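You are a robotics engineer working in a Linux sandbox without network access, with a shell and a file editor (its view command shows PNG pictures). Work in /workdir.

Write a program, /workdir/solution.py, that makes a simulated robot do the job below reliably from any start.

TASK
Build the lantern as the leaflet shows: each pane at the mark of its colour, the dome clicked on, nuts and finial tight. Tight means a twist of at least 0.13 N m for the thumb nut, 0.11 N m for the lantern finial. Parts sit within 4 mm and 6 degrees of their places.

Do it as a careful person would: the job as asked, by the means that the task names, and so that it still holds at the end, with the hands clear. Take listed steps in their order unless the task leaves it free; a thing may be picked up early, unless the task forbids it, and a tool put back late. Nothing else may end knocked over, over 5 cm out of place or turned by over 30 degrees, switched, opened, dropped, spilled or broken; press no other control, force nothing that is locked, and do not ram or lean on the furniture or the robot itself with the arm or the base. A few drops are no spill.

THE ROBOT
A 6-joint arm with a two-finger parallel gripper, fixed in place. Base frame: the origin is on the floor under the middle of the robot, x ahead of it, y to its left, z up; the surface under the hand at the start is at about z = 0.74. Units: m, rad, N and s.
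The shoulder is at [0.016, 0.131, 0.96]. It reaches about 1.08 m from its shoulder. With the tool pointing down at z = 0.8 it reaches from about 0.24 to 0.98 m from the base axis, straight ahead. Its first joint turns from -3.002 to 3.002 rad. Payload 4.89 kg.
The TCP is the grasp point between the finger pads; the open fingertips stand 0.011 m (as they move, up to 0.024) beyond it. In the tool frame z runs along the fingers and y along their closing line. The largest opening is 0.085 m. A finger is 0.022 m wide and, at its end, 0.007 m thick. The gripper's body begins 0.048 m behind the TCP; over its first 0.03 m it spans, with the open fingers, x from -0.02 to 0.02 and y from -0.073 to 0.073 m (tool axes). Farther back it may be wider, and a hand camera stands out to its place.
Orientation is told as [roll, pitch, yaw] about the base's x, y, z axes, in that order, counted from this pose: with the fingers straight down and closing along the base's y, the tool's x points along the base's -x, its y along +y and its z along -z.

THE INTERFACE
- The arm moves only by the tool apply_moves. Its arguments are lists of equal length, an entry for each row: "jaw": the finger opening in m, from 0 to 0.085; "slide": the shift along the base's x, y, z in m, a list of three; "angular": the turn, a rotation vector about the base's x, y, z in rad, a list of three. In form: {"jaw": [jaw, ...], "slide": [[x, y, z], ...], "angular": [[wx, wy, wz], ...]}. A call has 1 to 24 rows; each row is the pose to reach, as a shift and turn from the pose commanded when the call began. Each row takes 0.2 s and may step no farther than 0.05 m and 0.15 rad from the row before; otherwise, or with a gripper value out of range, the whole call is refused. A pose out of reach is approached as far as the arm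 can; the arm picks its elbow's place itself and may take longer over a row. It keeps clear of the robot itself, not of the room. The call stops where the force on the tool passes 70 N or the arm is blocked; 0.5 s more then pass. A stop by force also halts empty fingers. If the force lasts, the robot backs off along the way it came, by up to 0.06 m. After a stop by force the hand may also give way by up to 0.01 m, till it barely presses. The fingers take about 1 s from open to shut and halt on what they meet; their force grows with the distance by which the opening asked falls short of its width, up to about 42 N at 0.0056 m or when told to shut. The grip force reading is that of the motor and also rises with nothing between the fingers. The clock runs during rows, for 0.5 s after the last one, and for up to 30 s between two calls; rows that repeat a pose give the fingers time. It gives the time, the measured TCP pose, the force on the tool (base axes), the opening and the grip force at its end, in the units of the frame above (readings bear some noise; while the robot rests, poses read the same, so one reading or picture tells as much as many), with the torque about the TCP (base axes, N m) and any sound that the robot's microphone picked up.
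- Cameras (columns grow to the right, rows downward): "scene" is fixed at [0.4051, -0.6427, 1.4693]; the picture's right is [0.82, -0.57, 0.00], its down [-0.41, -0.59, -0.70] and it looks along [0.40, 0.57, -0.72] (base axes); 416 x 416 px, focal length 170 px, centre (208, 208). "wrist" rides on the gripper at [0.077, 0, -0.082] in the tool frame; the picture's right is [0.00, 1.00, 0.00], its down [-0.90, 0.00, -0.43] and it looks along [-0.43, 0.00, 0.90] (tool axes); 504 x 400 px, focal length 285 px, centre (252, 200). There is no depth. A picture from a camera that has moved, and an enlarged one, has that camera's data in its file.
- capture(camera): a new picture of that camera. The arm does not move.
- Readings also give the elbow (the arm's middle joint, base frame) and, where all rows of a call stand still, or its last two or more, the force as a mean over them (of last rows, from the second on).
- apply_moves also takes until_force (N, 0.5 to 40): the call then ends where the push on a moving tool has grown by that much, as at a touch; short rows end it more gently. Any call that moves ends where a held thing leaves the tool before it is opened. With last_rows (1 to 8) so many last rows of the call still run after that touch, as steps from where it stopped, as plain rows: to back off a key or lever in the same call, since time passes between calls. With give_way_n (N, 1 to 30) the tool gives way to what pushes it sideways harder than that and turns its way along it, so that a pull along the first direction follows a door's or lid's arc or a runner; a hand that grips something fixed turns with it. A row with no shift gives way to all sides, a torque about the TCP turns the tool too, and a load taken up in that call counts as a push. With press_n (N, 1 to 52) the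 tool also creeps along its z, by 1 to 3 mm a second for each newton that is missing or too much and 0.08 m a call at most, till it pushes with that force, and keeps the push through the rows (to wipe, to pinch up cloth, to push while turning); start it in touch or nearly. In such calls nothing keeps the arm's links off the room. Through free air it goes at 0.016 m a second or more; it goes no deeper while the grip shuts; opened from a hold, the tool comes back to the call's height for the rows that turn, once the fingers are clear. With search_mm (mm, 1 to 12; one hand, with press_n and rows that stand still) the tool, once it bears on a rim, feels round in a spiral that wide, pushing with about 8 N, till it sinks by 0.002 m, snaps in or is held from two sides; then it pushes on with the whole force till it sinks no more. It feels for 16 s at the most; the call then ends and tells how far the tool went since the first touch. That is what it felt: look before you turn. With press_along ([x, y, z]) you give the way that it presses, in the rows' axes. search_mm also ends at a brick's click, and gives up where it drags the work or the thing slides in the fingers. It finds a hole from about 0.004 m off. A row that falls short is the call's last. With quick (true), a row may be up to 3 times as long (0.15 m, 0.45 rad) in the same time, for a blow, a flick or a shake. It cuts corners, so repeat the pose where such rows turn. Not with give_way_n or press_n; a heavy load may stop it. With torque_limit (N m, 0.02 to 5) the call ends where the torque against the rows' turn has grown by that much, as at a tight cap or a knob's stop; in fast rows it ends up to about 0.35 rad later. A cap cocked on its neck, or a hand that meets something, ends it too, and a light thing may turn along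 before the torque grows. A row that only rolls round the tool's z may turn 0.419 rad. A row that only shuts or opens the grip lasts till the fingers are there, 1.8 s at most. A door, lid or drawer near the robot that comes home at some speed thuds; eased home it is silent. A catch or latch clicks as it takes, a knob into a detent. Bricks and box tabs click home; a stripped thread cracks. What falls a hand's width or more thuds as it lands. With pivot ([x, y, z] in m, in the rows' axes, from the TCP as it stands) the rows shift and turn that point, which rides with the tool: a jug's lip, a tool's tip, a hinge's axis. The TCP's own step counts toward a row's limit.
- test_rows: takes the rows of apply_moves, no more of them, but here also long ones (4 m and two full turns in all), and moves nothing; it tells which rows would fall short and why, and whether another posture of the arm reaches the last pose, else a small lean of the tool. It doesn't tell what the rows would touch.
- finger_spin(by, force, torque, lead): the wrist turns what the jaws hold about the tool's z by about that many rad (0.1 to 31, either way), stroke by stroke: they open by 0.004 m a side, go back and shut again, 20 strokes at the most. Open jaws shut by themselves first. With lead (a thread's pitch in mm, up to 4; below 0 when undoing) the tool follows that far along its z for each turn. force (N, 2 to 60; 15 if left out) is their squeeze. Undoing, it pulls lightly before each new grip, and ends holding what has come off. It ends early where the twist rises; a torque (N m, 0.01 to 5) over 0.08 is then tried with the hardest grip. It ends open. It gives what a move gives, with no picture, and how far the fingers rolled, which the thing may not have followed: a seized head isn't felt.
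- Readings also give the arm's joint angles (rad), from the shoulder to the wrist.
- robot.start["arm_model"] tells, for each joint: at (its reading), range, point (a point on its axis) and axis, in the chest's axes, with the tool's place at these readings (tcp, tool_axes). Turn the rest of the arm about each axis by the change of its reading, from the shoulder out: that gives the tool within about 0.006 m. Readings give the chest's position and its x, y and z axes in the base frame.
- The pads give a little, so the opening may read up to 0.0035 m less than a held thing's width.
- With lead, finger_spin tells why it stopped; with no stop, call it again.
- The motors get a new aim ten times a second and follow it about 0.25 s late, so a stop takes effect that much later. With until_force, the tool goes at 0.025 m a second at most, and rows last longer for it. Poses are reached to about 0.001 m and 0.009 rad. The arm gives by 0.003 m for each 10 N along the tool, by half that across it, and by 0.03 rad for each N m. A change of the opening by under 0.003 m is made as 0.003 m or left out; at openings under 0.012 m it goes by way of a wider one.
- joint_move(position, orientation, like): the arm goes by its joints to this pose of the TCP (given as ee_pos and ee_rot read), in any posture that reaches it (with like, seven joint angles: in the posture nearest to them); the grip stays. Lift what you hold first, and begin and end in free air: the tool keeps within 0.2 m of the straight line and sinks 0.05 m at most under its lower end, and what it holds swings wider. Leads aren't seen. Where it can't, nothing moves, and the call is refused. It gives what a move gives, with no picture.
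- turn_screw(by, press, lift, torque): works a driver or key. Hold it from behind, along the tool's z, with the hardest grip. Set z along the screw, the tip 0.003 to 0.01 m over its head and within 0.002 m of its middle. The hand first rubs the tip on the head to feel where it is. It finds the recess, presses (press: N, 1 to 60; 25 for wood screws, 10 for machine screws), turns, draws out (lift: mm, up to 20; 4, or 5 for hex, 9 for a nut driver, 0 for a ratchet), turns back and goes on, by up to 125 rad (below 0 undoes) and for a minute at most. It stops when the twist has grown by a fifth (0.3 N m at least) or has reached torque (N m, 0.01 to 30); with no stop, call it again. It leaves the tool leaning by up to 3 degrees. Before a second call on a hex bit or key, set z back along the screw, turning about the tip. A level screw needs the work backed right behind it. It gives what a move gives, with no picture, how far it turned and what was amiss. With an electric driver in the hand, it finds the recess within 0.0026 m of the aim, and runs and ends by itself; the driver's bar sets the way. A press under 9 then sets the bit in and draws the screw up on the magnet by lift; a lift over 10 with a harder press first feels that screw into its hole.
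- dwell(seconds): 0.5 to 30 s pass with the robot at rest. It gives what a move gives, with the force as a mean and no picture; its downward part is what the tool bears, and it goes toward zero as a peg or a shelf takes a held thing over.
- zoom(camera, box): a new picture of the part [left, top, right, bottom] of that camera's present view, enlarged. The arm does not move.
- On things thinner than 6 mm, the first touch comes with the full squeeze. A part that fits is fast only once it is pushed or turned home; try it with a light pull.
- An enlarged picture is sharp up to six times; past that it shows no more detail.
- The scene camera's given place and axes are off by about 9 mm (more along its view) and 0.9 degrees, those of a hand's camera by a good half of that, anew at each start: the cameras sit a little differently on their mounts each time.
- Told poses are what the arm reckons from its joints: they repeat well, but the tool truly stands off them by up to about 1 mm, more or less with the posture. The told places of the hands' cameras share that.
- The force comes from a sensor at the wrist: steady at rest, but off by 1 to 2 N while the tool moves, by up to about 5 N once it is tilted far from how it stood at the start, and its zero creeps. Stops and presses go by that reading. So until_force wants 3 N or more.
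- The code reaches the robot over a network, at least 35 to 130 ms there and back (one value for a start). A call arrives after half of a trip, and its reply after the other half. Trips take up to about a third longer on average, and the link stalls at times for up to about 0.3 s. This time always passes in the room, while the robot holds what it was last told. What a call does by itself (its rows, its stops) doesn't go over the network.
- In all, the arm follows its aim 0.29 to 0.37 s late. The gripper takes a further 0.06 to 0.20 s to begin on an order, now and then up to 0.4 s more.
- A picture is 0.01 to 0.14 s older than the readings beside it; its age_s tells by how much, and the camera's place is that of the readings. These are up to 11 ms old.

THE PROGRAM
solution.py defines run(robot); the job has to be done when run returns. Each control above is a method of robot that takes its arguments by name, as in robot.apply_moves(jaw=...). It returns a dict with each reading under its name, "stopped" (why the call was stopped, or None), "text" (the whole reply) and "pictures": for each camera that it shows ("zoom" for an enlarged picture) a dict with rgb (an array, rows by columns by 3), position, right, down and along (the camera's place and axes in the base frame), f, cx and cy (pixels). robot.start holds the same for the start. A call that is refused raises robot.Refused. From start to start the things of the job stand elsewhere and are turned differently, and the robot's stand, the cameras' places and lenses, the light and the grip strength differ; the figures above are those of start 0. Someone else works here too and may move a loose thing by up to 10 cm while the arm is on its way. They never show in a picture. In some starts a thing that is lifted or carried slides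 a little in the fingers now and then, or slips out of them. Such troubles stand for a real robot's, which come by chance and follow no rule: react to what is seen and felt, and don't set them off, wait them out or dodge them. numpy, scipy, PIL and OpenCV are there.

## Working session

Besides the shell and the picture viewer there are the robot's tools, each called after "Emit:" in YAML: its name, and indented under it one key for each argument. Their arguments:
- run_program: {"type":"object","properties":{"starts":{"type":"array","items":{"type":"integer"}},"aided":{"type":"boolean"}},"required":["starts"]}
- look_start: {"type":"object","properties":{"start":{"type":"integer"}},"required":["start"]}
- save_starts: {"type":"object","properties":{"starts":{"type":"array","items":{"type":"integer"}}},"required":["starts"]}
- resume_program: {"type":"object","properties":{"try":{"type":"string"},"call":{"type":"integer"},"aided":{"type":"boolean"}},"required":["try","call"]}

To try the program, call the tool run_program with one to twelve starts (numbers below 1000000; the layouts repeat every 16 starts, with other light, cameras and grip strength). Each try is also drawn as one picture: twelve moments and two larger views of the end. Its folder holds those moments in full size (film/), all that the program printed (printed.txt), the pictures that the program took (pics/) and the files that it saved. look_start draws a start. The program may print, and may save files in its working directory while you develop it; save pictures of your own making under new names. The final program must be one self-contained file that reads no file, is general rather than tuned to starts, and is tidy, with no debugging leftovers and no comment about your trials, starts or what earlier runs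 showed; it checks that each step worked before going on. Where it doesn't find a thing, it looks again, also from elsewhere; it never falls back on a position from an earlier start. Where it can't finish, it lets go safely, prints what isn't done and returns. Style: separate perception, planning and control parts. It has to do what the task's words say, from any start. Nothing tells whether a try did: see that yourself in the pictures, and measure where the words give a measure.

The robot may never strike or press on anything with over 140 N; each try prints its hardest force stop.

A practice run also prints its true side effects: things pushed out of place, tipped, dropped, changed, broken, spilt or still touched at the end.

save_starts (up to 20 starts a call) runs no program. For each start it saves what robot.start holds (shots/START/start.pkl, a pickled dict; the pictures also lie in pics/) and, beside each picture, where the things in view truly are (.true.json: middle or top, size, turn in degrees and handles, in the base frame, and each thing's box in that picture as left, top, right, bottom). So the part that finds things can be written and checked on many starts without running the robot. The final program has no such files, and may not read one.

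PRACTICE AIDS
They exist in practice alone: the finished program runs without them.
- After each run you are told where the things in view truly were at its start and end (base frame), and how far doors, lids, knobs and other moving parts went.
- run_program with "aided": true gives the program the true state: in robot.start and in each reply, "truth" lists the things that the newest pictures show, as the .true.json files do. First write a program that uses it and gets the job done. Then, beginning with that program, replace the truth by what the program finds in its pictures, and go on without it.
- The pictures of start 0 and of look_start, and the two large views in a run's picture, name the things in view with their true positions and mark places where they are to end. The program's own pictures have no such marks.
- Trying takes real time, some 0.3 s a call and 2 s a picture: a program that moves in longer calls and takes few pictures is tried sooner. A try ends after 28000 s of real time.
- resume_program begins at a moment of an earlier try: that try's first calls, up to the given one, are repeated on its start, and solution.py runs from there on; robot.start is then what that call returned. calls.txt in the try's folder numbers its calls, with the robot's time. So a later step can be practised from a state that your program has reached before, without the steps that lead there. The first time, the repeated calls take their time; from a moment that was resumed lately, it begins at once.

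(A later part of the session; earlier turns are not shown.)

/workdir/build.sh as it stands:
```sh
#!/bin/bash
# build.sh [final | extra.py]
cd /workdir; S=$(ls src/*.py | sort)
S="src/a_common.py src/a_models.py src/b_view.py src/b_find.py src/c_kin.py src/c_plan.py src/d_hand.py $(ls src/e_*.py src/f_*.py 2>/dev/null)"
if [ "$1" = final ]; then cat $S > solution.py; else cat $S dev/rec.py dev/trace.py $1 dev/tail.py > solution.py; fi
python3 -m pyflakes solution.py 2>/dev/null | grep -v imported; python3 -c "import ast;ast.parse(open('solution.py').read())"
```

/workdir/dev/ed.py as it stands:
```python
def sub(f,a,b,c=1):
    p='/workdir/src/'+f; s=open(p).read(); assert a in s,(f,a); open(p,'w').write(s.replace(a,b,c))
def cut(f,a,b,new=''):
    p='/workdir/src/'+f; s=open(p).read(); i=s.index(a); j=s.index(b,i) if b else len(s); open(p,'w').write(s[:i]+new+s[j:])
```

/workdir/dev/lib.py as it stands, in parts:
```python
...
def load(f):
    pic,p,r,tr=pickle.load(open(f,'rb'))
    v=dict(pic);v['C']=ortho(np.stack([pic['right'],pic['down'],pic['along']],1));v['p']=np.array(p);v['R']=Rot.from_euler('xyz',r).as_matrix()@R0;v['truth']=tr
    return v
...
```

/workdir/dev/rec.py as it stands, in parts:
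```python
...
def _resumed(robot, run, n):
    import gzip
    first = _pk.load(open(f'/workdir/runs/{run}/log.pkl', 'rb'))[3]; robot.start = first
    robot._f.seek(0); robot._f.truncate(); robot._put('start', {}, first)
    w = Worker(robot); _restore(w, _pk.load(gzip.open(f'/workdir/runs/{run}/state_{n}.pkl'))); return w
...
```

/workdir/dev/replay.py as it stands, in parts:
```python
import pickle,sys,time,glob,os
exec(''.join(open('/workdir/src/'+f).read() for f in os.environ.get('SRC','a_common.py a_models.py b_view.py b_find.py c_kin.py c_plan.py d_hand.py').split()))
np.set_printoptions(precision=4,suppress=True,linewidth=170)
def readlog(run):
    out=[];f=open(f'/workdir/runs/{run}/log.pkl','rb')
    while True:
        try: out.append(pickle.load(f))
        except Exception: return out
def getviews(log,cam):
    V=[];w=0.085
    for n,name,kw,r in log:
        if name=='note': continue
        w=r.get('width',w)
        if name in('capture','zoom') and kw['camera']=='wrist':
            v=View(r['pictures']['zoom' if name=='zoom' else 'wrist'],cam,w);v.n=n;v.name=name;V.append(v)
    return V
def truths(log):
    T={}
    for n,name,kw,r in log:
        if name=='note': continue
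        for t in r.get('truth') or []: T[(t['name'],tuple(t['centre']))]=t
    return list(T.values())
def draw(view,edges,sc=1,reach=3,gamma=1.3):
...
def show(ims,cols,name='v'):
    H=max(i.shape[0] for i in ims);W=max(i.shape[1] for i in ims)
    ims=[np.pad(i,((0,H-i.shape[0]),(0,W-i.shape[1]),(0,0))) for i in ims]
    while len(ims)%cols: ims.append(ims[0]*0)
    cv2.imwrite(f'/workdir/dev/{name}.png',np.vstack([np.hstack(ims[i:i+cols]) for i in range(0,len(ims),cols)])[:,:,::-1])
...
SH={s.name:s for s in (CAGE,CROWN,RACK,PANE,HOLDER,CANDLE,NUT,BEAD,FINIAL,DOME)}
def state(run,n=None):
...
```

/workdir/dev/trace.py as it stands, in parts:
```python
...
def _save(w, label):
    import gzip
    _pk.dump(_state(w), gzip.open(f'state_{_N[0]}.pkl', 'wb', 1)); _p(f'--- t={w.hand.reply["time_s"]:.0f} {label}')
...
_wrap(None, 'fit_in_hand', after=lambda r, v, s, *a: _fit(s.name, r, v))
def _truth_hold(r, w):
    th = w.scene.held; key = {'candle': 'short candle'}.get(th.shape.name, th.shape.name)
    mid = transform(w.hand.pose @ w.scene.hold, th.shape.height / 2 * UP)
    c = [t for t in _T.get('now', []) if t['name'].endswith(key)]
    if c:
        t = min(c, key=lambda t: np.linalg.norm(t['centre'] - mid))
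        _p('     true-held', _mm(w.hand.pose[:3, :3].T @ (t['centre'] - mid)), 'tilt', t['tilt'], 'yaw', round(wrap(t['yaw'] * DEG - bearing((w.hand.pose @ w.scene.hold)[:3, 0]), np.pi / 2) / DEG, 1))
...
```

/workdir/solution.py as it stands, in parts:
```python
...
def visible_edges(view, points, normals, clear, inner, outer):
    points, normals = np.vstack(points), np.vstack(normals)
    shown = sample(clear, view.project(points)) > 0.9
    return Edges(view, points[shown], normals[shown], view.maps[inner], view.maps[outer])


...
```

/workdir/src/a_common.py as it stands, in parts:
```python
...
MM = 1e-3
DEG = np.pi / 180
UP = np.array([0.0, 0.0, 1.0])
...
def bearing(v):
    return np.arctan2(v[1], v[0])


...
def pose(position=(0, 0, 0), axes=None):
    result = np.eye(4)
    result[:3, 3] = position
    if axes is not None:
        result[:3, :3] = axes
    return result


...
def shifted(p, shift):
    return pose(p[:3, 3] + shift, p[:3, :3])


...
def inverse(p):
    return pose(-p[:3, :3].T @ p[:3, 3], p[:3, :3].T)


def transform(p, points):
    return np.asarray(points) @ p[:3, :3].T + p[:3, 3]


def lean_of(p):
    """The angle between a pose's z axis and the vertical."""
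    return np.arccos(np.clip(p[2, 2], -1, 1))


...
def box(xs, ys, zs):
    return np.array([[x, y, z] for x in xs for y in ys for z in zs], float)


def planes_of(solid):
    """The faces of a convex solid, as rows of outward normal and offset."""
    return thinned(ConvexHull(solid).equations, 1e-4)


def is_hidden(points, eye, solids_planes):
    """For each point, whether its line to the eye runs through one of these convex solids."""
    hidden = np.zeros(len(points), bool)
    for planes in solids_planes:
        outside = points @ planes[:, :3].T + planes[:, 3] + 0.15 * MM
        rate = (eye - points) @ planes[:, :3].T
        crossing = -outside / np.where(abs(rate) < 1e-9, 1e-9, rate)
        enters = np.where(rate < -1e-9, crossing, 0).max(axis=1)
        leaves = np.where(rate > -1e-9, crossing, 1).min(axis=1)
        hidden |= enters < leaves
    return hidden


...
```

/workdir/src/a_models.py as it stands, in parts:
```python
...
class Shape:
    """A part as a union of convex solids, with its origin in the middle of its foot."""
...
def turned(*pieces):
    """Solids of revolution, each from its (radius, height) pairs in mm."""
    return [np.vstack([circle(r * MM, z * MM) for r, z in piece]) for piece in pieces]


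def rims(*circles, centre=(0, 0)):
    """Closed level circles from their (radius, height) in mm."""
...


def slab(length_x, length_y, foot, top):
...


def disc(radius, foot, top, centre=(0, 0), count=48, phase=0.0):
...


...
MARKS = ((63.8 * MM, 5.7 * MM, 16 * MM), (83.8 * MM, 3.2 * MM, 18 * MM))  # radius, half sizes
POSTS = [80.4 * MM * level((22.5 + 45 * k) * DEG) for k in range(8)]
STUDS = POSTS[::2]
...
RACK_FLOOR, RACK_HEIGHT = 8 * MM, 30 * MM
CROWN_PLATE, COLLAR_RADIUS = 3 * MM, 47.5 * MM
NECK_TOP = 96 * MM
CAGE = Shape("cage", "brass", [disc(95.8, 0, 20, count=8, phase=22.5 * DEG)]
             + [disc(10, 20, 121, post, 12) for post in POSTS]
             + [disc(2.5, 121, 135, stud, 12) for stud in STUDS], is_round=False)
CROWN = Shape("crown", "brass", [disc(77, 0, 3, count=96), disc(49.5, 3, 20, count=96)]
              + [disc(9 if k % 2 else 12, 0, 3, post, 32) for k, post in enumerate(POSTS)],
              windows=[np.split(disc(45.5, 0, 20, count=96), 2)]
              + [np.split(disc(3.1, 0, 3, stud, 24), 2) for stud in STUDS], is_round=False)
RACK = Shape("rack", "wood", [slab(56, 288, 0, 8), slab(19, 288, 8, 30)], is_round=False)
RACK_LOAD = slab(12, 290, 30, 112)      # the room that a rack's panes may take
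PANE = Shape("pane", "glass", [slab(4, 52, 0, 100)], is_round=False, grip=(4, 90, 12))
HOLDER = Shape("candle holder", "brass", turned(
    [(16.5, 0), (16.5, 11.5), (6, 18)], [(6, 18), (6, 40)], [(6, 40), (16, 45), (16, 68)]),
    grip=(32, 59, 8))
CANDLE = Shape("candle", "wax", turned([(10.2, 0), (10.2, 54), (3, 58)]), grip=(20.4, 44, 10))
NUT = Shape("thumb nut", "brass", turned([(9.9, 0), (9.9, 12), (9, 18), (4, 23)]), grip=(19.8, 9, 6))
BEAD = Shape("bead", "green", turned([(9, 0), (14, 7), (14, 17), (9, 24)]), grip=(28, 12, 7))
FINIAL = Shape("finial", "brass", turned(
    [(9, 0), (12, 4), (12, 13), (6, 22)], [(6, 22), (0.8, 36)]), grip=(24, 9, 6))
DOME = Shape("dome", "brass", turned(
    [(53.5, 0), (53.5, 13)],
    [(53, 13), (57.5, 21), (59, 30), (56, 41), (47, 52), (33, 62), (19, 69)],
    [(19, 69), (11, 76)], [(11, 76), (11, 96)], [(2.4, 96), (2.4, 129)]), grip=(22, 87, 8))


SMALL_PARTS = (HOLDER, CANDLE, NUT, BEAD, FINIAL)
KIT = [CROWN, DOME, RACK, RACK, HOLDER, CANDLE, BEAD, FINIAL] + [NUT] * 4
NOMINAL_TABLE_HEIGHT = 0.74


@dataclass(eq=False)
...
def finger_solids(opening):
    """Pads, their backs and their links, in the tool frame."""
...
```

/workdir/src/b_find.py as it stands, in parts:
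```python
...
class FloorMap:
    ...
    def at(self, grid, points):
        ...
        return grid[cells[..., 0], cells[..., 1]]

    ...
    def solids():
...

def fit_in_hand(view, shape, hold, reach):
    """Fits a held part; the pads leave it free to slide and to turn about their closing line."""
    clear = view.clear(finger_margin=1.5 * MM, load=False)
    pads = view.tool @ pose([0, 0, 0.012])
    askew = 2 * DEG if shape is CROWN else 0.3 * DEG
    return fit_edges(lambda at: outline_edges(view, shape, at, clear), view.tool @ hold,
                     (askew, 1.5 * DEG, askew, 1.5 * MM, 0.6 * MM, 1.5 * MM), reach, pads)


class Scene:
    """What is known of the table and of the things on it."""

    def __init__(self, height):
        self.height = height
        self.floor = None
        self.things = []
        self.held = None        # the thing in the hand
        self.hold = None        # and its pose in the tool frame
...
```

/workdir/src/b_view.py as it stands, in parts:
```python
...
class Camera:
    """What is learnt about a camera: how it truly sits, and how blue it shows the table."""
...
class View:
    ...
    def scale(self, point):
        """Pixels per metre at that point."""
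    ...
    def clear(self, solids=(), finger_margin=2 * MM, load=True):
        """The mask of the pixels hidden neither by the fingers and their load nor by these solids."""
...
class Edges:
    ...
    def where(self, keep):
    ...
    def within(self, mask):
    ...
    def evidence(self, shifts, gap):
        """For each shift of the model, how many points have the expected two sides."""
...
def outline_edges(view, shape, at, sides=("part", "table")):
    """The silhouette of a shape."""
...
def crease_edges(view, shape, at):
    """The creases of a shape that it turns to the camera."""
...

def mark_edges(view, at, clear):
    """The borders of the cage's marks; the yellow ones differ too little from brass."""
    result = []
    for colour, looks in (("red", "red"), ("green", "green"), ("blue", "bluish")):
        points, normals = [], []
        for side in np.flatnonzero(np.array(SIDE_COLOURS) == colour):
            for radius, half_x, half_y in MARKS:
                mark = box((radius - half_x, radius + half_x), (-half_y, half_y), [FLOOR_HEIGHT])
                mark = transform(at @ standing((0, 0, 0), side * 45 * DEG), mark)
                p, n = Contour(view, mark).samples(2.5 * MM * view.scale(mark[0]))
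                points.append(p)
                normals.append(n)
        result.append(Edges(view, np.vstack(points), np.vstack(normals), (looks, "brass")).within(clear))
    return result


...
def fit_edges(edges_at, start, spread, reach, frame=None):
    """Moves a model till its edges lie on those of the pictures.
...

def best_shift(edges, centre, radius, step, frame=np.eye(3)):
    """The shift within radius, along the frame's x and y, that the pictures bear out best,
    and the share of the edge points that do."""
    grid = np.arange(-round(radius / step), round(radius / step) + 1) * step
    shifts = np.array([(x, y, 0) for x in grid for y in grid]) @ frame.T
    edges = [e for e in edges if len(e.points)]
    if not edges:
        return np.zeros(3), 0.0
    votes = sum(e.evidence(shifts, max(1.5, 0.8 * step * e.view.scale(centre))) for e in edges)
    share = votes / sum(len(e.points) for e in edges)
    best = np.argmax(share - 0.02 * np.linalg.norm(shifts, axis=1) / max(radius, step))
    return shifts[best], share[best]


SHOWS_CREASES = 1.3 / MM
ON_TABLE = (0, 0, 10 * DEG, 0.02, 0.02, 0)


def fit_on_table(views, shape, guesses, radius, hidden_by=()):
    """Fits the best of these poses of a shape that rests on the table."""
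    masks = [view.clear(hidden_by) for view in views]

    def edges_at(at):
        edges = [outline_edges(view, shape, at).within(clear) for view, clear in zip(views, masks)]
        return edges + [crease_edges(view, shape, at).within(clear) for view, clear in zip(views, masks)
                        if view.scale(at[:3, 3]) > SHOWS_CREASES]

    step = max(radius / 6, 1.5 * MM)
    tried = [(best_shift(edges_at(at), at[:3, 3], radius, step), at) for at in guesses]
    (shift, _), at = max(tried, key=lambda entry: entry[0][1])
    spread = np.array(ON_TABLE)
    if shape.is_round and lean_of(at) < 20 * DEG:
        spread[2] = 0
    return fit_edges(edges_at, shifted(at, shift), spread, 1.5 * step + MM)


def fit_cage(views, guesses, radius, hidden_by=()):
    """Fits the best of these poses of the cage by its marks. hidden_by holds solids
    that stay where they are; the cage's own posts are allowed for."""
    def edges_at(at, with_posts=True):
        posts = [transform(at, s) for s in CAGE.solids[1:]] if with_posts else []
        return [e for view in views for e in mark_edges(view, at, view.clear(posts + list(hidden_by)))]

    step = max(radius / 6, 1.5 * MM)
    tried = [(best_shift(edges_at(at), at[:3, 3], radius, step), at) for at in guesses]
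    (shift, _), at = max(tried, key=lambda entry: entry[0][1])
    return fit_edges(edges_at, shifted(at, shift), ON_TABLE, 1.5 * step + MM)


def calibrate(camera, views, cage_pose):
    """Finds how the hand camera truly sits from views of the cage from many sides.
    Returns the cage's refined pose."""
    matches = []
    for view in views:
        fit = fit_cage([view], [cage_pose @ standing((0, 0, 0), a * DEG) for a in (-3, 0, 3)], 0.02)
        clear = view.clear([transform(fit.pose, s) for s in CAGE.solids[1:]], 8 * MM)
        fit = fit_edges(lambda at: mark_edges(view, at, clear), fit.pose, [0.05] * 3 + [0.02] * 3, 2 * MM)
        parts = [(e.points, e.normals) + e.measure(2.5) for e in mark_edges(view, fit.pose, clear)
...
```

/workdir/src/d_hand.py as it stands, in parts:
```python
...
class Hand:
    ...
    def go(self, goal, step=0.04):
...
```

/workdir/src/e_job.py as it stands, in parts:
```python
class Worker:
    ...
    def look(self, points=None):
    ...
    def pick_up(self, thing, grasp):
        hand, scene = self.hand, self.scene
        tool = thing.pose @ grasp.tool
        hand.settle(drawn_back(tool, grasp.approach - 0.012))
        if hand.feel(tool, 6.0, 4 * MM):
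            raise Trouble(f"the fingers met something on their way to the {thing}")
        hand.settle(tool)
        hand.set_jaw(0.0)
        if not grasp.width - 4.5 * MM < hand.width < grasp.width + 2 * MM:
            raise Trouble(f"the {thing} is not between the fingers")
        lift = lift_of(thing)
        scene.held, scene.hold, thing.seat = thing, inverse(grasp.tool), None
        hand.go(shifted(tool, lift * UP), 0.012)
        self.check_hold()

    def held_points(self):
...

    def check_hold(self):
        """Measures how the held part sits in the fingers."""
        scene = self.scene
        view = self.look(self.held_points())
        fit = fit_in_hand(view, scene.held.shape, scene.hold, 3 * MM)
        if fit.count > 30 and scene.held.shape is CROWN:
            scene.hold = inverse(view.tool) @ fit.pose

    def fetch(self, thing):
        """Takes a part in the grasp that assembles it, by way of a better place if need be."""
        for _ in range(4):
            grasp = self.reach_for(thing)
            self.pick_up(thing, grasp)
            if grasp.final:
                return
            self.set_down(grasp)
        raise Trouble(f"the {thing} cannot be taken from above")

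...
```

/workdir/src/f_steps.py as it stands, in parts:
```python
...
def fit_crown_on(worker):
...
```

View /workdir/dev/v.png

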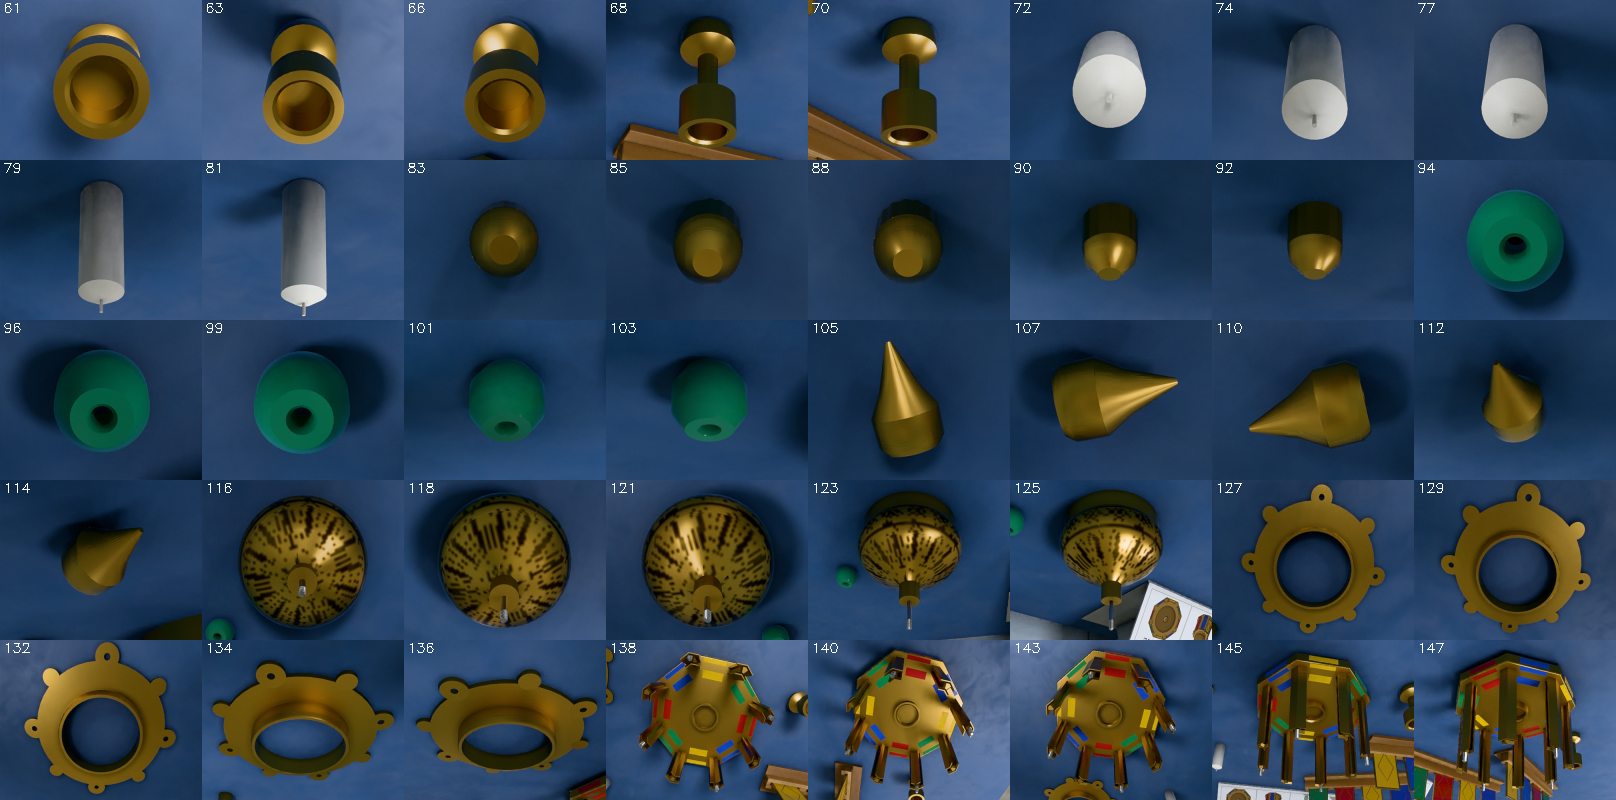

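```bash
cd /workdir/dev && cat > /tmp/e1.py <<'EOF'
from ed import *
sub('a_models.py','POSTS = [80.4 * MM','POSTS = [81.5 * MM')
sub('a_models.py','CROWN_PLATE, COLLAR_RADIUS = 3 * MM, 47.5 * MM','CROWN_PLATE, COLLAR_RADIUS = 4 * MM, 47.5 * MM')
cut('a_models.py','CROWN = Shape(','RACK = Shape(','''CROWN = Shape("crown", "brass", [disc(78, 0, 4, count=96), disc(49, 4, 20, count=96)]
              + [disc(9 if k % 2 else 12, 0, 4, post, 32) for k, post in enumerate(POSTS)],
              rims((49, 20), (46, 20)) + [rims((3.1, 4), centre=stud)[0] for stud in STUDS],
              windows=[np.split(disc(46, 0, 20, count=96), 2)], is_round=False)
''')
cut('a_models.py','PANE = Shape(','\n\nSMALL_PARTS','''PANE = Shape("pane", "glass", [slab(4, 52, 0, 100)],
             [box((-2, 2), [y], [100]) * MM for y in (-26, -23.5, 23.5, 26)],
             is_round=False, grip=(4, 90, 12))
HOLDER = Shape("candle holder", "brass", turned(
    [(16.5, 0), (16.5, 11.5), (6, 18)], [(6, 18), (6, 40)], [(6, 40), (16, 46), (16, 68)]),
    rims((16.5, 11.5), (16, 68), (12.3, 68)), grip=(32, 59, 8))
CANDLE = Shape("candle", "wax", turned([(10.25, 0), (10.25, 54), (3, 58)]),
               rims((10.25, 54)), grip=(20.5, 44, 10))
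NUT = Shape("thumb nut", "brass", turned([(10, 0), (10, 13), (9.2, 17), (4, 23)]),
            rims((10, 13), (4, 23)), grip=(20, 9, 6))
BEAD = Shape("bead", "green", turned([(9, 0), (14, 7), (14, 17), (9, 24)]),
             rims((9, 24), (4.4, 24)), grip=(28, 12, 7))
FINIAL = Shape("finial", "brass", turned([(10, 0), (12, 3), (12, 13), (7, 21)], [(7, 21), (1, 36)]),
               rims((12, 13)), grip=(24, 9, 6))
DOME = Shape("dome", "brass", turned(
    [(53.5, 0), (53.5, 12)],
    [(53, 12), (55.5, 19), (58, 30), (56.5, 37), (50, 48), (35, 60), (19, 68)],
    [(19, 68), (11, 76)], [(11, 76), (11, 96)], [(2.4, 96), (2.4, 129)]),
    rims((11, 96)), grip=(22, 87, 8))
''')
EOF
python3 /tmp/e1.py
cat > t_ov.py <<'EOF'
# overlay: t_ov.py run n,n,n [scale] [cols]  -> draws logged model outlines
from replay import *
run=sys.argv[1];ns=eval(sys.argv[2]);sc=float(sys.argv[3]) if len(sys.argv)>3 else 1;cols=int(sys.argv[4]) if len(sys.argv)>4 else 3
log=readlog(run);f=open(f'/workdir/runs/{run}/fits.pkl','rb');F={}
while True:
    try: n,name,P,camd=pickle.load(f);F.setdefault(n,[]).append((name,P,camd))
    except Exception: break
cam=Camera();cam.__dict__.update(list(F.values())[-1][0][2]);V={v.n:v for v in getviews(log,cam)};ims=[]
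for n in ns:
    v=V[n];E=[]
    for name,P,_ in F.get(n,[])[-1:]:
        c=v.clear(finger_margin=1.0*MM)
        E+=mark_edges(v,P,c) if name=='cage' else [outline_edges(v,SH[name],P,None).within(c),crease_edges(v,SH[name],P).within(c)]
    im=draw(v,E,sc);cv2.putText(im,str(n),(3,12),0,.45,(255,255,255),1);ims.append(im)
show(ims,cols)
EOF
grep hold ../runs/01[123]*/trace.txt | head -40; python3 t_ov.py 011_start4 69,71,91,93 0.8 4; cp v.png v1.png;  python3 t_ov.py 012_start4 111,114,176,178 0.8 4; python3 -c "
import cv2,numpy as np
cv2.imwrite('v.png',np.vstack([cv2.imread('v1.png'),cv2.imread('v.png')]))"
```

```text
../runs/011_start4/trace.txt:[58] ['cage', 'crown', 'dome', 'rack', 'rack', 'candle holder', 'candle', 'thumb nut', 'bead', 'thumb nut', 'thumb nut', 'thumb nut', 'finial', 'yellow pane', 'blue pane', 'red pane', 'green pane', 'green pane', 'red pane', 'yellow pane', 'blue pane']
../runs/011_start4/trace.txt:[58] --- t=128 fit_holder ()
../runs/011_start4/trace.txt:[58]   grasp candle holder [0.494 0.406 0.74 ] lean 0 w 32
../runs/011_start4/trace.txt:[61]   refit candle holder [0.8 0.3 0. ] r[0. 0. 0.] 0.60 102
../runs/011_start4/trace.txt:[69]   hold candle holder [-2.3 -0.4 -0.2] r[ 0.  -1.9  0. ] 0.70 88 w31.9
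../runs/011_start4/trace.txt:[71]   hold candle holder [ 1.   0.  -0.4] r[-0.   0.7  0. ] 0.28 35 w31.9
../runs/011_start4/trace.txt:[91]   hold candle [-0.5 -0.1 -1.3] r[-0.3 -1.2 -0. ] 0.97 77 w20.5
../runs/011_start4/trace.txt:[93]   hold candle [-0.3 -0.3  0.2] r[ 0.  -0.2  0. ] 0.18 14 w20.5
../runs/011_start4/trace.txt:[102]   hold candle [ 0. -0. -0.] r[-0.  0. -0.] 0.13 10 w20.5
../runs/011_start4/trace.txt:[112]   hold candle [ 0.1 -0.  -0.1] r[-0.   0.1 -0. ] 0.17 13 w20.5
../runs/012_start4/trace.txt:[91]   hold candle [ 0.4  0.1 -1. ] r[-0.4 -1.1  0. ] 0.97 78 w20.5
../runs/012_start4/trace.txt:[93]   hold candle [ 0.5 -0.2 -0.2] r[-0.1  0.3  0. ] 0.17 14 w20.5
../runs/012_start4/trace.txt:[111]   hold pane [-0. -0.  0.] r[0. 0. 0.] 0.00 0 w4.0
../runs/012_start4/trace.txt:[114]   hold pane [ 1.2 -1.3 -0.1] r[ 0.3  0.3 -0.1] 0.16 12 w4.0
../runs/012_start4/trace.txt:[134]   hold pane [0. 0. 0.] r[-0. -0.  0.] 0.00 0 w4.0
../runs/012_start4/trace.txt:[136]   hold pane [ 0.6  1.4 -0. ] r[-0.2  0.2  0.1] 0.14 10 w4.0
../runs/012_start4/trace.txt:[157]   hold pane [-0. -0.  0.] r[0. 0. 0.] 0.00 0 w4.0
../runs/012_start4/trace.txt:[159]   hold pane [ 0.6  1.4 -0. ] r[-0.2  0.2  0.1] 0.17 12 w4.0
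../runs/012_start4/trace.txt:[176]   hold pane [ 0.  0. -0.] r[-0.  0.  0.] 0.00 0 w4.0
../runs/012_start4/trace.txt:[178]   hold pane [ 0.3  0.9 -0. ] r[-0.1  0.1  0.1] 0.19 14 w4.0
../runs/012_start4/trace.txt:[187]   hold pane [ 0.7  1.5 -0. ] r[-0.2  0.2  0.1] 0.19 14 w4.0
../runs/012_start4/trace.txt:[197]   hold pane [ 1.   1.9 -0. ] r[-0.2  0.3  0.2] 0.18 13 w4.0
../runs/013_start4/trace.txt:[176]   hold pane [ 0. -0.  0.] r[-0. -0.  0.] 0.00 0 w4.0
../runs/013_start4/trace.txt:[178]   hold pane [-0. -0.  0.] r[-0. -0.  0.] 0.00 0 w4.0
../runs/013_start4/trace.txt:[198]   hold pane [-0.  0.  0.] r[ 0.  0. -0.] 0.00 0 w4.0
../runs/013_start4/trace.txt:[200]   hold pane [ 0.8  1.7 -0.1] r[-0.3  0.3  0.1] 0.17 12 w4.0
../runs/013_start4/trace.txt:[222]   hold pane [ 0.  0. -0.] r[ 0.  0. -0.] 0.00 0 w4.0
../runs/013_start4/trace.txt:[224]   hold pane [ 1.1 -1.3 -0. ] r[ 0.4  0.4 -0.1] 0.15 11 w4.0
../runs/013_start4/trace.txt:[243]   hold pane [0. 0. 0.] r[-0.  0.  0.] 0.00 0 w4.0
../runs/013_start4/trace.txt:[245]   hold pane [ 0.8 -1.2 -0. ] r[ 0.2  0.3 -0.1] 0.18 13 w4.0
../runs/013_start4/trace.txt:[265]   hold pane [ 0. -0.  0.] r[ 0.  0. -0.] 0.00 0 w4.0
../runs/013_start4/trace.txt:[267]   hold pane [ 0.9 -1.4 -0. ] r[ 0.2  0.4 -0.1] 0.19 14 w4.0Traceback (most recent call last):
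  File "/tmp/e1.py", line 1, in <module>
    from ed import *
ModuleNotFoundError: No module named 'ed'
Traceback (most recent call last):
  File "/workdir/dev/t_ov.py", line 4, in <module>
    log=readlog(run);f=open(f'/workdir/runs/{run}/fits.pkl','rb');F={}
                       ~~~~^^^^^^^^^^^^^^^^^^^^^^^^^^^^^^^^^^^^^^
FileNotFoundError: [Errno 2] No such file or directory: '/workdir/runs/011_start4/fits.pkl'
Traceback (most recent call last):
  File "<string>", line 3, in <module>
    cv2.imwrite('v.png',np.vstack([cv2.imread('v1.png'),cv2.imread('v.png')]))
                        ~~~~~~~~~^^^^^^^^^^^^^^^^^^^^^^^^^^^^^^^^^^^^^^^^^^^^
ValueError: all the input array dimensions except for the concatenation axis must match exactly, but along dimension 1, the array at index 0 has size 1616 and the array at index 1 has size 1612
```

View /workdir/dev/v.png

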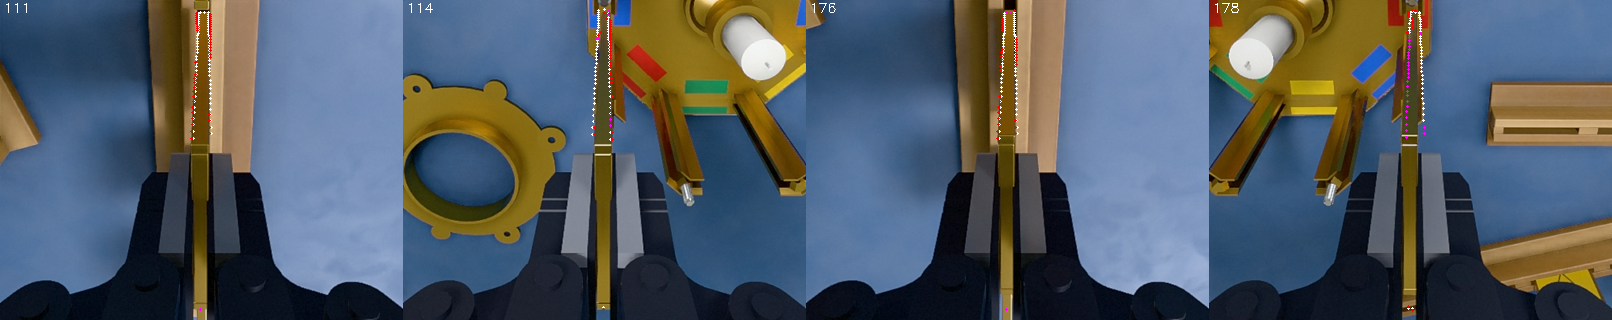

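```bash
cd /workdir/dev && export PYTHONPATH=/workdir/dev && python3 /tmp/e1.py && cat > /tmp/e2.py <<'EOF'
from ed import *
sub('b_view.py','''def mark_edges(view''','''def visible_edges(view, shape, at, blockers):
    """The silhouette and creases of a shape before any background. blockers holds the
    planes of the solids that may hide it."""
    frame = np.pad(np.ones(view.size[::-1] - 6, np.float32), 3)
    both = [outline_edges(view, shape, at, None).within(frame), crease_edges(view, shape, at).within(frame)]
    return [edges.where(~is_hidden(edges.points, view.pose[:3, 3], blockers)) for edges in both]


def mark_edges(view''')
cut('b_view.py','def best_shift(','SHOWS_CREASES','''def best_shift(edges, centre, shifts, step):
    """Of these shifts, about step apart, the one that the pictures bear out best, and
    the share of the edge points that do."""
    edges = [e for e in edges if len(e.points)]
    if not edges:
        return np.zeros(3), 0.0
    votes = sum(e.evidence(shifts, max(1.5, 0.8 * step * e.view.scale(centre))) for e in edges)
    share = votes / sum(len(e.points) for e in edges)
    lengths = np.linalg.norm(shifts, axis=1)
    best = np.argmax(share - 0.02 * lengths / max(lengths.max(), step))
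    return shifts[best], share[best]


def fit_level(edges_at, guesses, radius, turns, finest=1.5 * MM):
    """Fits a model at a known height, within radius of one of the guesses."""
    step = max(radius / 6, finest)
    grid = np.arange(-round(radius / step), round(radius / step) + 1) * step
    tried = [(best_shift(edges_at(at), at[:3, 3], box(grid, grid, [0]), step), at) for at in guesses]
    (shift, _), at = max(tried, key=lambda entry: entry[0][1])
    return fit_edges(edges_at, shifted(at, shift), (0, 0, 10 * DEG * turns, 0.02, 0.02, 0), 1.5 * step + MM)


''')
cut('b_view.py','SHOWS_CREASES = ','def calibrate(','''SHOWS_CREASES = 1.3 / MM


def fit_on_table(views, shape, guesses, radius, hidden_by=()):
    """Fits the best of these poses of a shape that rests on the table."""
    masks = [view.clear(hidden_by) for view in views]

    def edges_at(at):
        edges = [outline_edges(view, shape, at).within(clear) for view, clear in zip(views, masks)]
        return edges + [crease_edges(view, shape, at).within(clear) for view, clear in zip(views, masks)
                        if view.scale(at[:3, 3]) > SHOWS_CREASES]

    return fit_level(edges_at, guesses, radius, not shape.is_round or lean_of(guesses[0]) > 20 * DEG)


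def fit_raised(view, shape, guess, radius, hidden_by=()):
    """Fits a shape that stands on the lantern."""
    blockers = [planes_of(solid) for solid in hidden_by]
    clear = view.clear()
    return fit_level(lambda at: [edges.within(clear) for edges in visible_edges(view, shape, at, blockers)],
                     [guess], radius, not shape.is_round, 0.5 * MM)


def fit_cage(views, guesses, radius, hidden_by=(), carried=()):
    """Fits the best of these poses of the cage by its marks. hidden_by holds solids
    that stay where they are, carried those that go with the cage, in its frame."""
    def edges_at(at):
        own = [transform(at, solid) for solid in CAGE.solids[1:] + list(carried)]
        return [e for view in views for e in mark_edges(view, at, view.clear(own + list(hidden_by)))]

    return fit_level(edges_at, guesses, radius, True)


''')
cut('b_find.py','def fit_in_hand(','class Scene','''def fit_in_hand(view, shape, hold, lifted):
    """Fits a held part. While it rests its height is known; once lifted it may have
    slid down, and turned a little about the closing line."""
    fingers = [planes_of(transform(view.tool, solid)) for solid in finger_solids(view.opening)]

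    def edges_at(at):
        return visible_edges(view, shape, at, fingers)

    start, pads = view.tool @ hold, view.tool @ pose([0, 0, 0.012])
    askew = 2 * DEG if shape is CROWN else 0.1 * DEG
    if not lifted:
        spread = (0.1 * DEG, 0.1 * DEG, askew, 1.5 * MM, 0.6 * MM, 0.1 * MM)
        return fit_edges(edges_at, start, spread, 2 * MM, pads)
    slides = np.arange(0, 14, 0.5)[:, None] * MM * -UP
    slide, _ = best_shift(edges_at(start), start[:3, 3], slides, 0.5 * MM)
    spread = (askew, max(askew, 0.3 * DEG), askew, 0.15 * MM, 0.15 * MM, 2 * MM)
    return fit_edges(edges_at, shifted(start, slide), spread, 1.5 * MM, pads)


''')
sub('e_job.py','''        hand.go(shifted(tool, lift * UP), 0.012)
        self.check_hold()
''','''        self.check_hold(lifted=False)
        hand.go(shifted(tool, lift * UP), 0.012)
''')
cut('e_job.py','    def check_hold(','    def fetch(','''    def check_hold(self, lifted=True):
        """Measures how the held part sits in the fingers."""
        scene = self.scene
        view = self.look(self.held_points())
        fit = fit_in_hand(view, scene.held.shape, scene.hold, lifted)
        if fit.count > 30 and scene.held.shape is not PANE:
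            scene.hold = inverse(view.tool) @ fit.pose

''')
sub('a_common.py','''    hidden = np.zeros(len(points), bool)
''','''    hidden = np.zeros(len(points), bool)
''')
EOF
python3 /tmp/e2.py; cat > x1.py <<'EOF'
def run(robot):
    worker = _resumed(robot, '013_start4', 277)
    fit_crown_on(worker)
    _save(worker,'end')
EOF
cd ..; ./build.sh dev/x1.py; grep -n "277" runs/013_start4/calls.txt; cat runs/014_start4/trace.txt | tail -30
```

```text
277:277 529.8 s apply_moves
[277]   grasp crown [0.535 0.012 0.74 ] lean 0 w 5
[280]   refit crown [-3.8 -9.7  0. ] r[ 0.   0.  -0.4] 0.03 8
[288]   grasp crown [0.492 0.047 0.74 ] lean 0 w 5
[291]   refit crown [-1.7 -0.3  0. ] r[ 0.  0. -0.] 0.40 110
[299]   grasp crown [0.491 0.048 0.74 ] lean 0 w 5
[302]   refit crown [-1.1 -0.4  0. ] r[0.  0.  0.1] 0.41 112
[310]   grasp crown [0.491 0.048 0.74 ] lean 0 w 5
[313]   refit crown [-1.1 -0.7  0. ] r[0. 0. 0.] 0.42 114
[321] TROUBLE the crown does not stay put
[321] Traceback (most recent call last):
  File "solution.py", line 1821, in run
    try: _run(_Rec(robot))
         ~~~~^^^^^^^^^^^^^
  File "solution.py", line 1812, in run
    worker.fetch(scene.all(CROWN)[0])
    ~~~~~~~~~~~~^^^^^^^^^^^^^^^^^^^^^
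  File "solution.py", line 1593, in fetch
    grasp = self.reach_for(thing)
  File "solution.py", line 1562, in reach_for
    raise Trouble(f"the {thing} does not stay put")
<run_path>.Trouble: the crown does not stay put
```

```bash
cd /workdir/dev && export PYTHONPATH=/workdir/dev && cat > /tmp/e3.py <<'EOF'
from ed import *
cut('a_models.py','CROWN = Shape(','RACK = Shape(','''# The sides of the crown's plate mirror the table, so its top face alone is modelled.
CROWN = Shape("crown", "brass", [disc(78, 3.7, 4, count=96), disc(49, 4, 20, count=96)]
              + [disc(9 if k % 2 else 12, 3.7, 4, post, 32) for k, post in enumerate(POSTS)],
              rims((49, 20), (46, 20)) + [rims((3.1, 4), centre=stud)[0] for stud in STUDS],
              windows=[np.split(disc(46, 0, 20, count=96), 2)], is_round=False)
''')
EOF
python3 /tmp/e3.py; cat > t6.py <<'EOF'
from replay import *
run='014_start4';cam,sc=state('013_start4',277);log=readlog(run);V={v.n:v for v in getviews(log,cam)}
f=open(f'/workdir/runs/{run}/fits.pkl','rb');F={}
while True:
    try: n,name,P,camd=pickle.load(f);F[n]=P
    except Exception: break
ims=[]
for n in (291,302,313):
    v=V[n];t=time.time();fit=fit_on_table([v],CROWN,[F[n]],0.012);print(n,fit.pose[:3,3],bearing(fit.pose[:3,0])/DEG,fit.share,fit.count,time.time()-t)
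    c=v.clear();ims.append(draw(v,[outline_edges(v,CROWN,fit.pose).within(c),crease_edges(v,CROWN,fit.pose).within(c)]))
show(ims,3)
print([t for t in truths(log) if 'crown' in t['name']][-1:])
EOF
python3 t6.py
```

```text
Traceback (most recent call last):
  File "/workdir/dev/t6.py", line 1, in <module>
    from replay import *
  File "/workdir/dev/replay.py", line 2, in <module>
    exec(''.join(open('/workdir/src/'+f).read() for f in os.environ.get('SRC','a_common.py a_models.py b_view.py b_find.py c_kin.py c_plan.py d_hand.py').split()))
    ~~~~^^^^^^^^^^^^^^^^^^^^^^^^^^^^^^^^^^^^^^^^^^^^^^^^^^^^^^^^^^^^^^^^^^^^^^^^^^^^^^^^^^^^^^^^^^^^^^^^^^^^^^^^^^^^^^^^^^^^^^^^^^^^^^^^^^^^^^^^^^^^^^^^^^^^^^^^^^^
  File "<string>", line 11, in <module>
ModuleNotFoundError: No module named 'cv2'
```

View /workdir/dev/v.png

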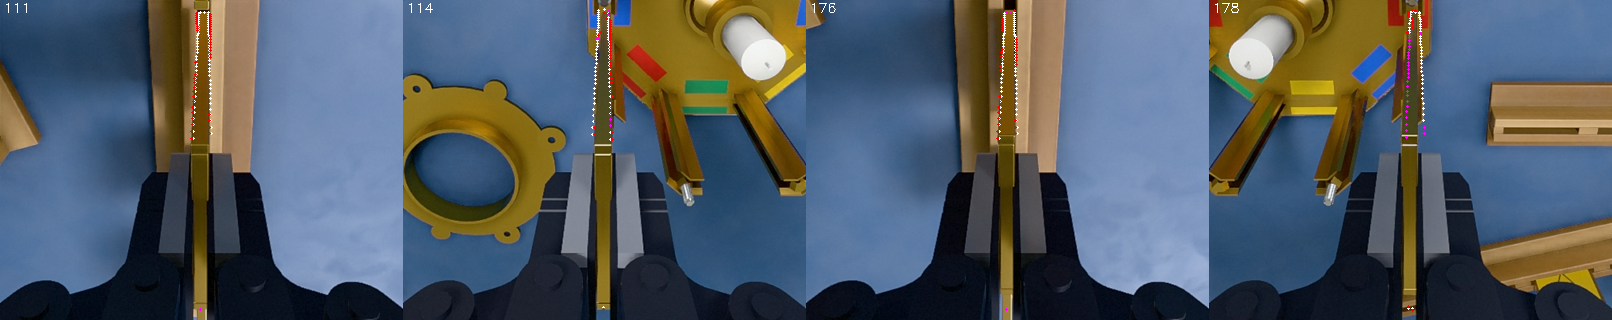

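```bash
cd /workdir/dev && python3 t6.py
```

```text
291 [0.491  0.0473 0.7396] 46.2859772763104 0.947136563876652 430 0.04792666435241699
302 [0.4911 0.0475 0.7396] 46.29440303259685 0.9600886917960089 433 0.041175127029418945
313 [0.4909 0.0472 0.7396] 46.27820527745324 0.9580573951434879 434 0.04217362403869629
[{'name': 'lantern crown', 'centre': [0.49, 0.049, 0.75], 'size': [0.174, 0.174, 0.02], 'yaw': 136.0, 'tilt': 0, 'foot_top_z': [0.74, 0.76]}]
```

View /workdir/dev/v.png

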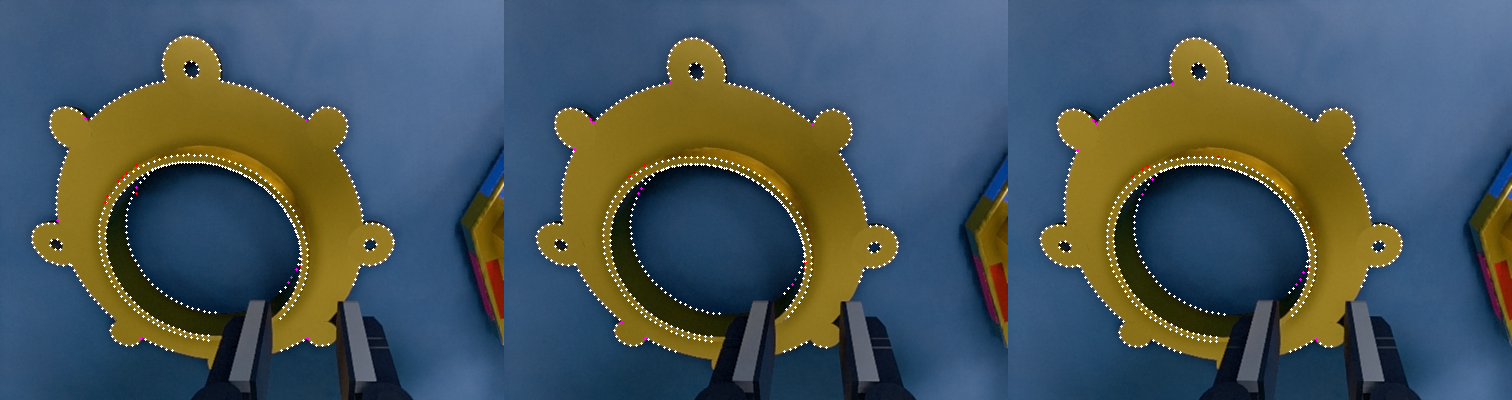

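```bash
cd /workdir && ./build.sh dev/x1.py
```

```text
(no output)
```

Emit:
resume_program:
  try: "013_start4"
  call: 277
  aided: true

```text
start 4: the program ran to its end; ended at 568 s after 20 calls; force stops 0; side effects: lantern crown is still touched; picture: runs/016_start4/film.png
truly, at the start (base frame, m): lantern cage middle [0.553, 0.26, 0.807], turned -87.0 degrees; lantern pane middle [0.629, 0.654, 0.798], turned 3.0 degrees; lantern pane middle [0.632, 0.582, 0.798], turned 3.0 degrees; lantern pane middle [0.636, 0.51, 0.798], turned 3.0 degrees; lantern pane middle [0.639, 0.438, 0.798], turned 3.0 degrees; lantern pane middle [0.767, 0.553, 0.798], turned 20.0 degrees; lantern pane middle [0.792, 0.485, 0.798], turned 20.0 degrees; lantern pane middle [0.816, 0.417, 0.798], turned 20.0 degrees; lantern pane middle [0.841, 0.349, 0.798], turned 20.0 degrees; candle holder middle [0.493, 0.407, 0.774], turned 68.0 degrees; short candle middle [0.731, 0.097, 0.769], turned -133.0 degrees; lantern crown middle [0.534, 0.013, 0.75], turned 136.0 degrees; lantern bead middle [0.919, -0.147, 0.752], turned 34.0 degrees; thumb nut middle [0.578, -0.158, 0.751], turned -13.0 degrees; thumb nut middle [0.765, -0.245, 0.751], turned 37.0 degrees; thumb nut middle [0.676, -0.162, 0.751], turned 140.0 degrees
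truly, at the end (base frame, m): lantern cage middle [0.553, 0.26, 0.807], turned -87.0 degrees; lantern pane middle [0.628, 0.652, 0.798], turned 3.0 degrees; lantern pane middle [0.55, 0.334, 0.81], turned -87.0 degrees; lantern pane middle [0.504, 0.204, 0.81], turned -132.0 degrees; lantern pane middle [0.603, 0.315, 0.81], turned -131.0 degrees; lantern pane middle [0.627, 0.265, 0.81], turned 3.0 degrees; lantern pane middle [0.558, 0.185, 0.81], turned -87.0 degrees; lantern pane middle [0.498, 0.309, 0.81], turned 138.0 degrees; candle holder middle [0.552, 0.26, 0.794], turned 27.0 degrees; short candle middle [0.552, 0.259, 0.839], turned -114.0 degrees; lantern crown middle [0.491, 0.048, 0.75], turned 137.0 degrees; lantern dome middle [0.869, -0.046, 0.804], turned 6.0 degrees
exception
```

```bash
cd /workdir && R=$(ls runs | tail -1); cat runs/$R/trace.txt
```

```text
[277] --- t=530 fit_crown_on ()
[277]   grasp crown [0.535 0.012 0.74 ] lean 0 w 5
[280]   refit crown [-13.1  13.1   0. ] r[ 0.   0.  -0.6] 0.04 20
[288]   grasp crown [0.491 0.048 0.74 ] lean 0 w 5
[291]   refit crown [-0.3 -0.4  0. ] r[0. 0. 0.] 0.96 430
[297]   hold crown [-0.6 -0.7 -0.3] r[ 0.2  0.  -0.8] 0.92 286 w5.3
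[297] Traceback (most recent call last):
  File "solution.py", line 1906, in run
    try: _run(_Rec(robot))
         ~~~~^^^^^^^^^^^^^
  File "solution.py", line 1902, in run
    fit_crown_on(worker)
    ~~~~~~~~~~~~^^^^^^^^
  File "solution.py", line 1864, in f
    r = fn(*a, **k)
  File "solution.py", line 1810, in fit_crown_on
    worker.fetch(scene.all(CROWN)[0])
    ~~~~~~~~~~~~^^^^^^^^^^^^^^^^^^^^^
  File "solution.py", line 1685, in fetch
    self.pick_up(thing, grasp)
    ~~~~~~~~~~~~^^^^^^^^^^^^^^
  File "solution.py", line 1667, in pick_up
    self.check_hold(lifted=False)
    ~~~~~~~~~~~~~~~^^^^^^^^^^^^^^
  File "solution.py", line 1865, in f
    if after: after(r, *a, **k)
              ~~~~~^^^^^^^^^^^^
TypeError: _truth_hold() got an unexpected keyword argument 'lifted'
```

```bash
cd /workdir && sed -i 's/def _truth_hold(r, w):/def _truth_hold(r, w, **k):/' dev/trace.py && ./build.sh dev/x1.py
```

```text
(no output)
```

Emit:
resume_program:
  try: "013_start4"
  call: 277
  aided: true

```text
start 4: the program ran to its end; ended at 734 s after 113 calls; force stops 0; side effects: none; picture: runs/017_start4/film.png
truly, at the start (base frame, m): lantern cage middle [0.553, 0.26, 0.807], turned -87.0 degrees; lantern pane middle [0.629, 0.654, 0.798], turned 3.0 degrees; lantern pane middle [0.632, 0.582, 0.798], turned 3.0 degrees; lantern pane middle [0.636, 0.51, 0.798], turned 3.0 degrees; lantern pane middle [0.639, 0.438, 0.798], turned 3.0 degrees; lantern pane middle [0.767, 0.553, 0.798], turned 20.0 degrees; lantern pane middle [0.792, 0.485, 0.798], turned 20.0 degrees; lantern pane middle [0.816, 0.417, 0.798], turned 20.0 degrees; lantern pane middle [0.841, 0.349, 0.798], turned 20.0 degrees; candle holder middle [0.493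, 0.407, 0.774], turned 68.0 degrees; short candle middle [0.731, 0.097, 0.769], turned -133.0 degrees; lantern crown middle [0.534, 0.013, 0.75], turned 136.0 degrees; lantern bead middle [0.919, -0.147, 0.752], turned 34.0 degrees; thumb nut middle [0.578, -0.158, 0.751], turned -13.0 degrees; thumb nut middle [0.765, -0.245, 0.751], turned 37.0 degrees; thumb nut middle [0.676, -0.162, 0.751], turned 140.0 degrees
truly, at the end (base frame, m): lantern cage middle [0.553, 0.26, 0.807], turned -87.0 degrees; lantern pane middle [0.628, 0.652, 0.798], turned 3.0 degrees; lantern pane middle [0.55, 0.334, 0.81], turned -87.0 degrees; lantern pane middle [0.504, 0.204, 0.81], turned -132.0 degrees; lantern pane middle [0.603, 0.315, 0.81], turned -131.0 degrees; lantern pane middle [0.627, 0.265, 0.81], turned 3.0 degrees; lantern pane middle [0.558, 0.185, 0.81], turned -87.0 degrees; lantern pane middle [0.498, 0.309, 0.81], turned 138.0 degrees; candle holder middle [0.552, 0.26, 0.794], turned 27.0 degrees; short candle middle [0.552, 0.259, 0.839], turned -114.0 degrees; lantern crown middle [0.723, 0.149, 0.75], turned 175.0 degrees; lantern bead middle [0.919, -0.147, 0.752], turned 34.0 degrees; thumb nut middle [0.765, -0.245, 0.751], turned 37.0 degrees; thumb nut middle [0.676, -0.162, 0.751], turned 140.0 degrees; thumb nut middle [0.639, -0.245, 0.751], turned 83.0 degrees; lantern dome middle [0.869, -0.046, 0.804], turned 6.0 degrees
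exception
```

```bash
cd /workdir && R=$(ls runs | tail -1); cat runs/$R/trace.txt
```

```text
[277] --- t=530 fit_crown_on ()
[277]   grasp crown [0.535 0.012 0.74 ] lean 0 w 5
[280]   refit crown [-13.3  13.1   0. ] r[ 0.   0.  -0.6] 0.05 24
[288]   grasp crown [0.491 0.048 0.74 ] lean 0 w 5
[291]   refit crown [-0.2 -0.3  0. ] r[0. 0. 0.] 0.95 433
[298]   hold crown [-0.8 -0.7 -0.2] r[ 0.1  0.  -0.1] 0.90 280 w5.3
[298]      true-held [ 1.3  1.3 -0.7] tilt 0 yaw -0.2
[301]   hold crown [0.1 0.3 0. ] r[-0.6  0.1 -0.1] 0.92 292 w5.3
[301]      true-held [ 0.6  1.  -0.3] tilt 1 yaw 0.4
[302]   refit cage [ 0.  -1.5  0. ] r[0. 0. 0.] 0.00 0
[335]   hold crown [0.6 0.5 8. ] r[-1.1  1.1 -0. ] 0.70 241 w5.3
[335]      true-held [ 0.1  1.7 -0.2] tilt 2 yaw 2.3
[336]   refit cage [ 0.  -1.5  0. ] r[0. 0. 0.] 0.00 0
[369]   hold crown [0.  0.3 0.5] r[-0.8  0.1 -0. ] 0.74 257 w5.3
[369]      true-held [ 0.5  1.2 -0.8] tilt 1 yaw 1.9
[370]   refit cage [ 0.  -1.5  0. ] r[0. 0. 0.] 0.00 0
[390]     stop: stopped in row 7: the held thing left the tool; the commande [0.3 0.1 0.1]
[390] TROUBLE the arm stopped short (stopped in row 7: the held thing left the tool; the commanded pose is now the measured one)
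[390]   File "solution.py", line 1759, in insert
    target = self.line_up(seat, target, depth + 0.012)
  File "solution.py", line 1739, in line_up
    self.search(seat)
    ~~~~~~~~~~~^^^^^^
  File "solution.py", line 1623, in search
    views = look_round()
  File "solution.py", line 1531, in survey
    self.travel(station)
    ~~~~~~~~~~~^^^^^^^^^
  File "solution.py", line 1510, in travel
    self.hand.follow(route(self.obstacles(), self.hand.pose, goal, self.body()),
    ~~~~~~~~~~~~~~~~^^^^^^^^^^^^^^^^^^^^^^^^^^^^^^^^^^^^^^^^^^^^^^^^^^^^^^^^^^^^
                     0.03 if self.scene.held else 0.045)
                     ^^^^^^^^^^^^^^^^^^^^^^^^^^^^^^^^^^^
  File "solution.py", line 1449, in follow
    raise Trouble(f"the arm stopped short ({stopped})")
<run_path>.Trouble: the arm stopped short (stopped in row 7: the held thing left the tool; the commanded pose is now the measured one)
```

```bash
cd /workdir/dev && python3 t_ov.py 017_start4 298,301,302,335 0.8 4
```

```text
(no output)
```

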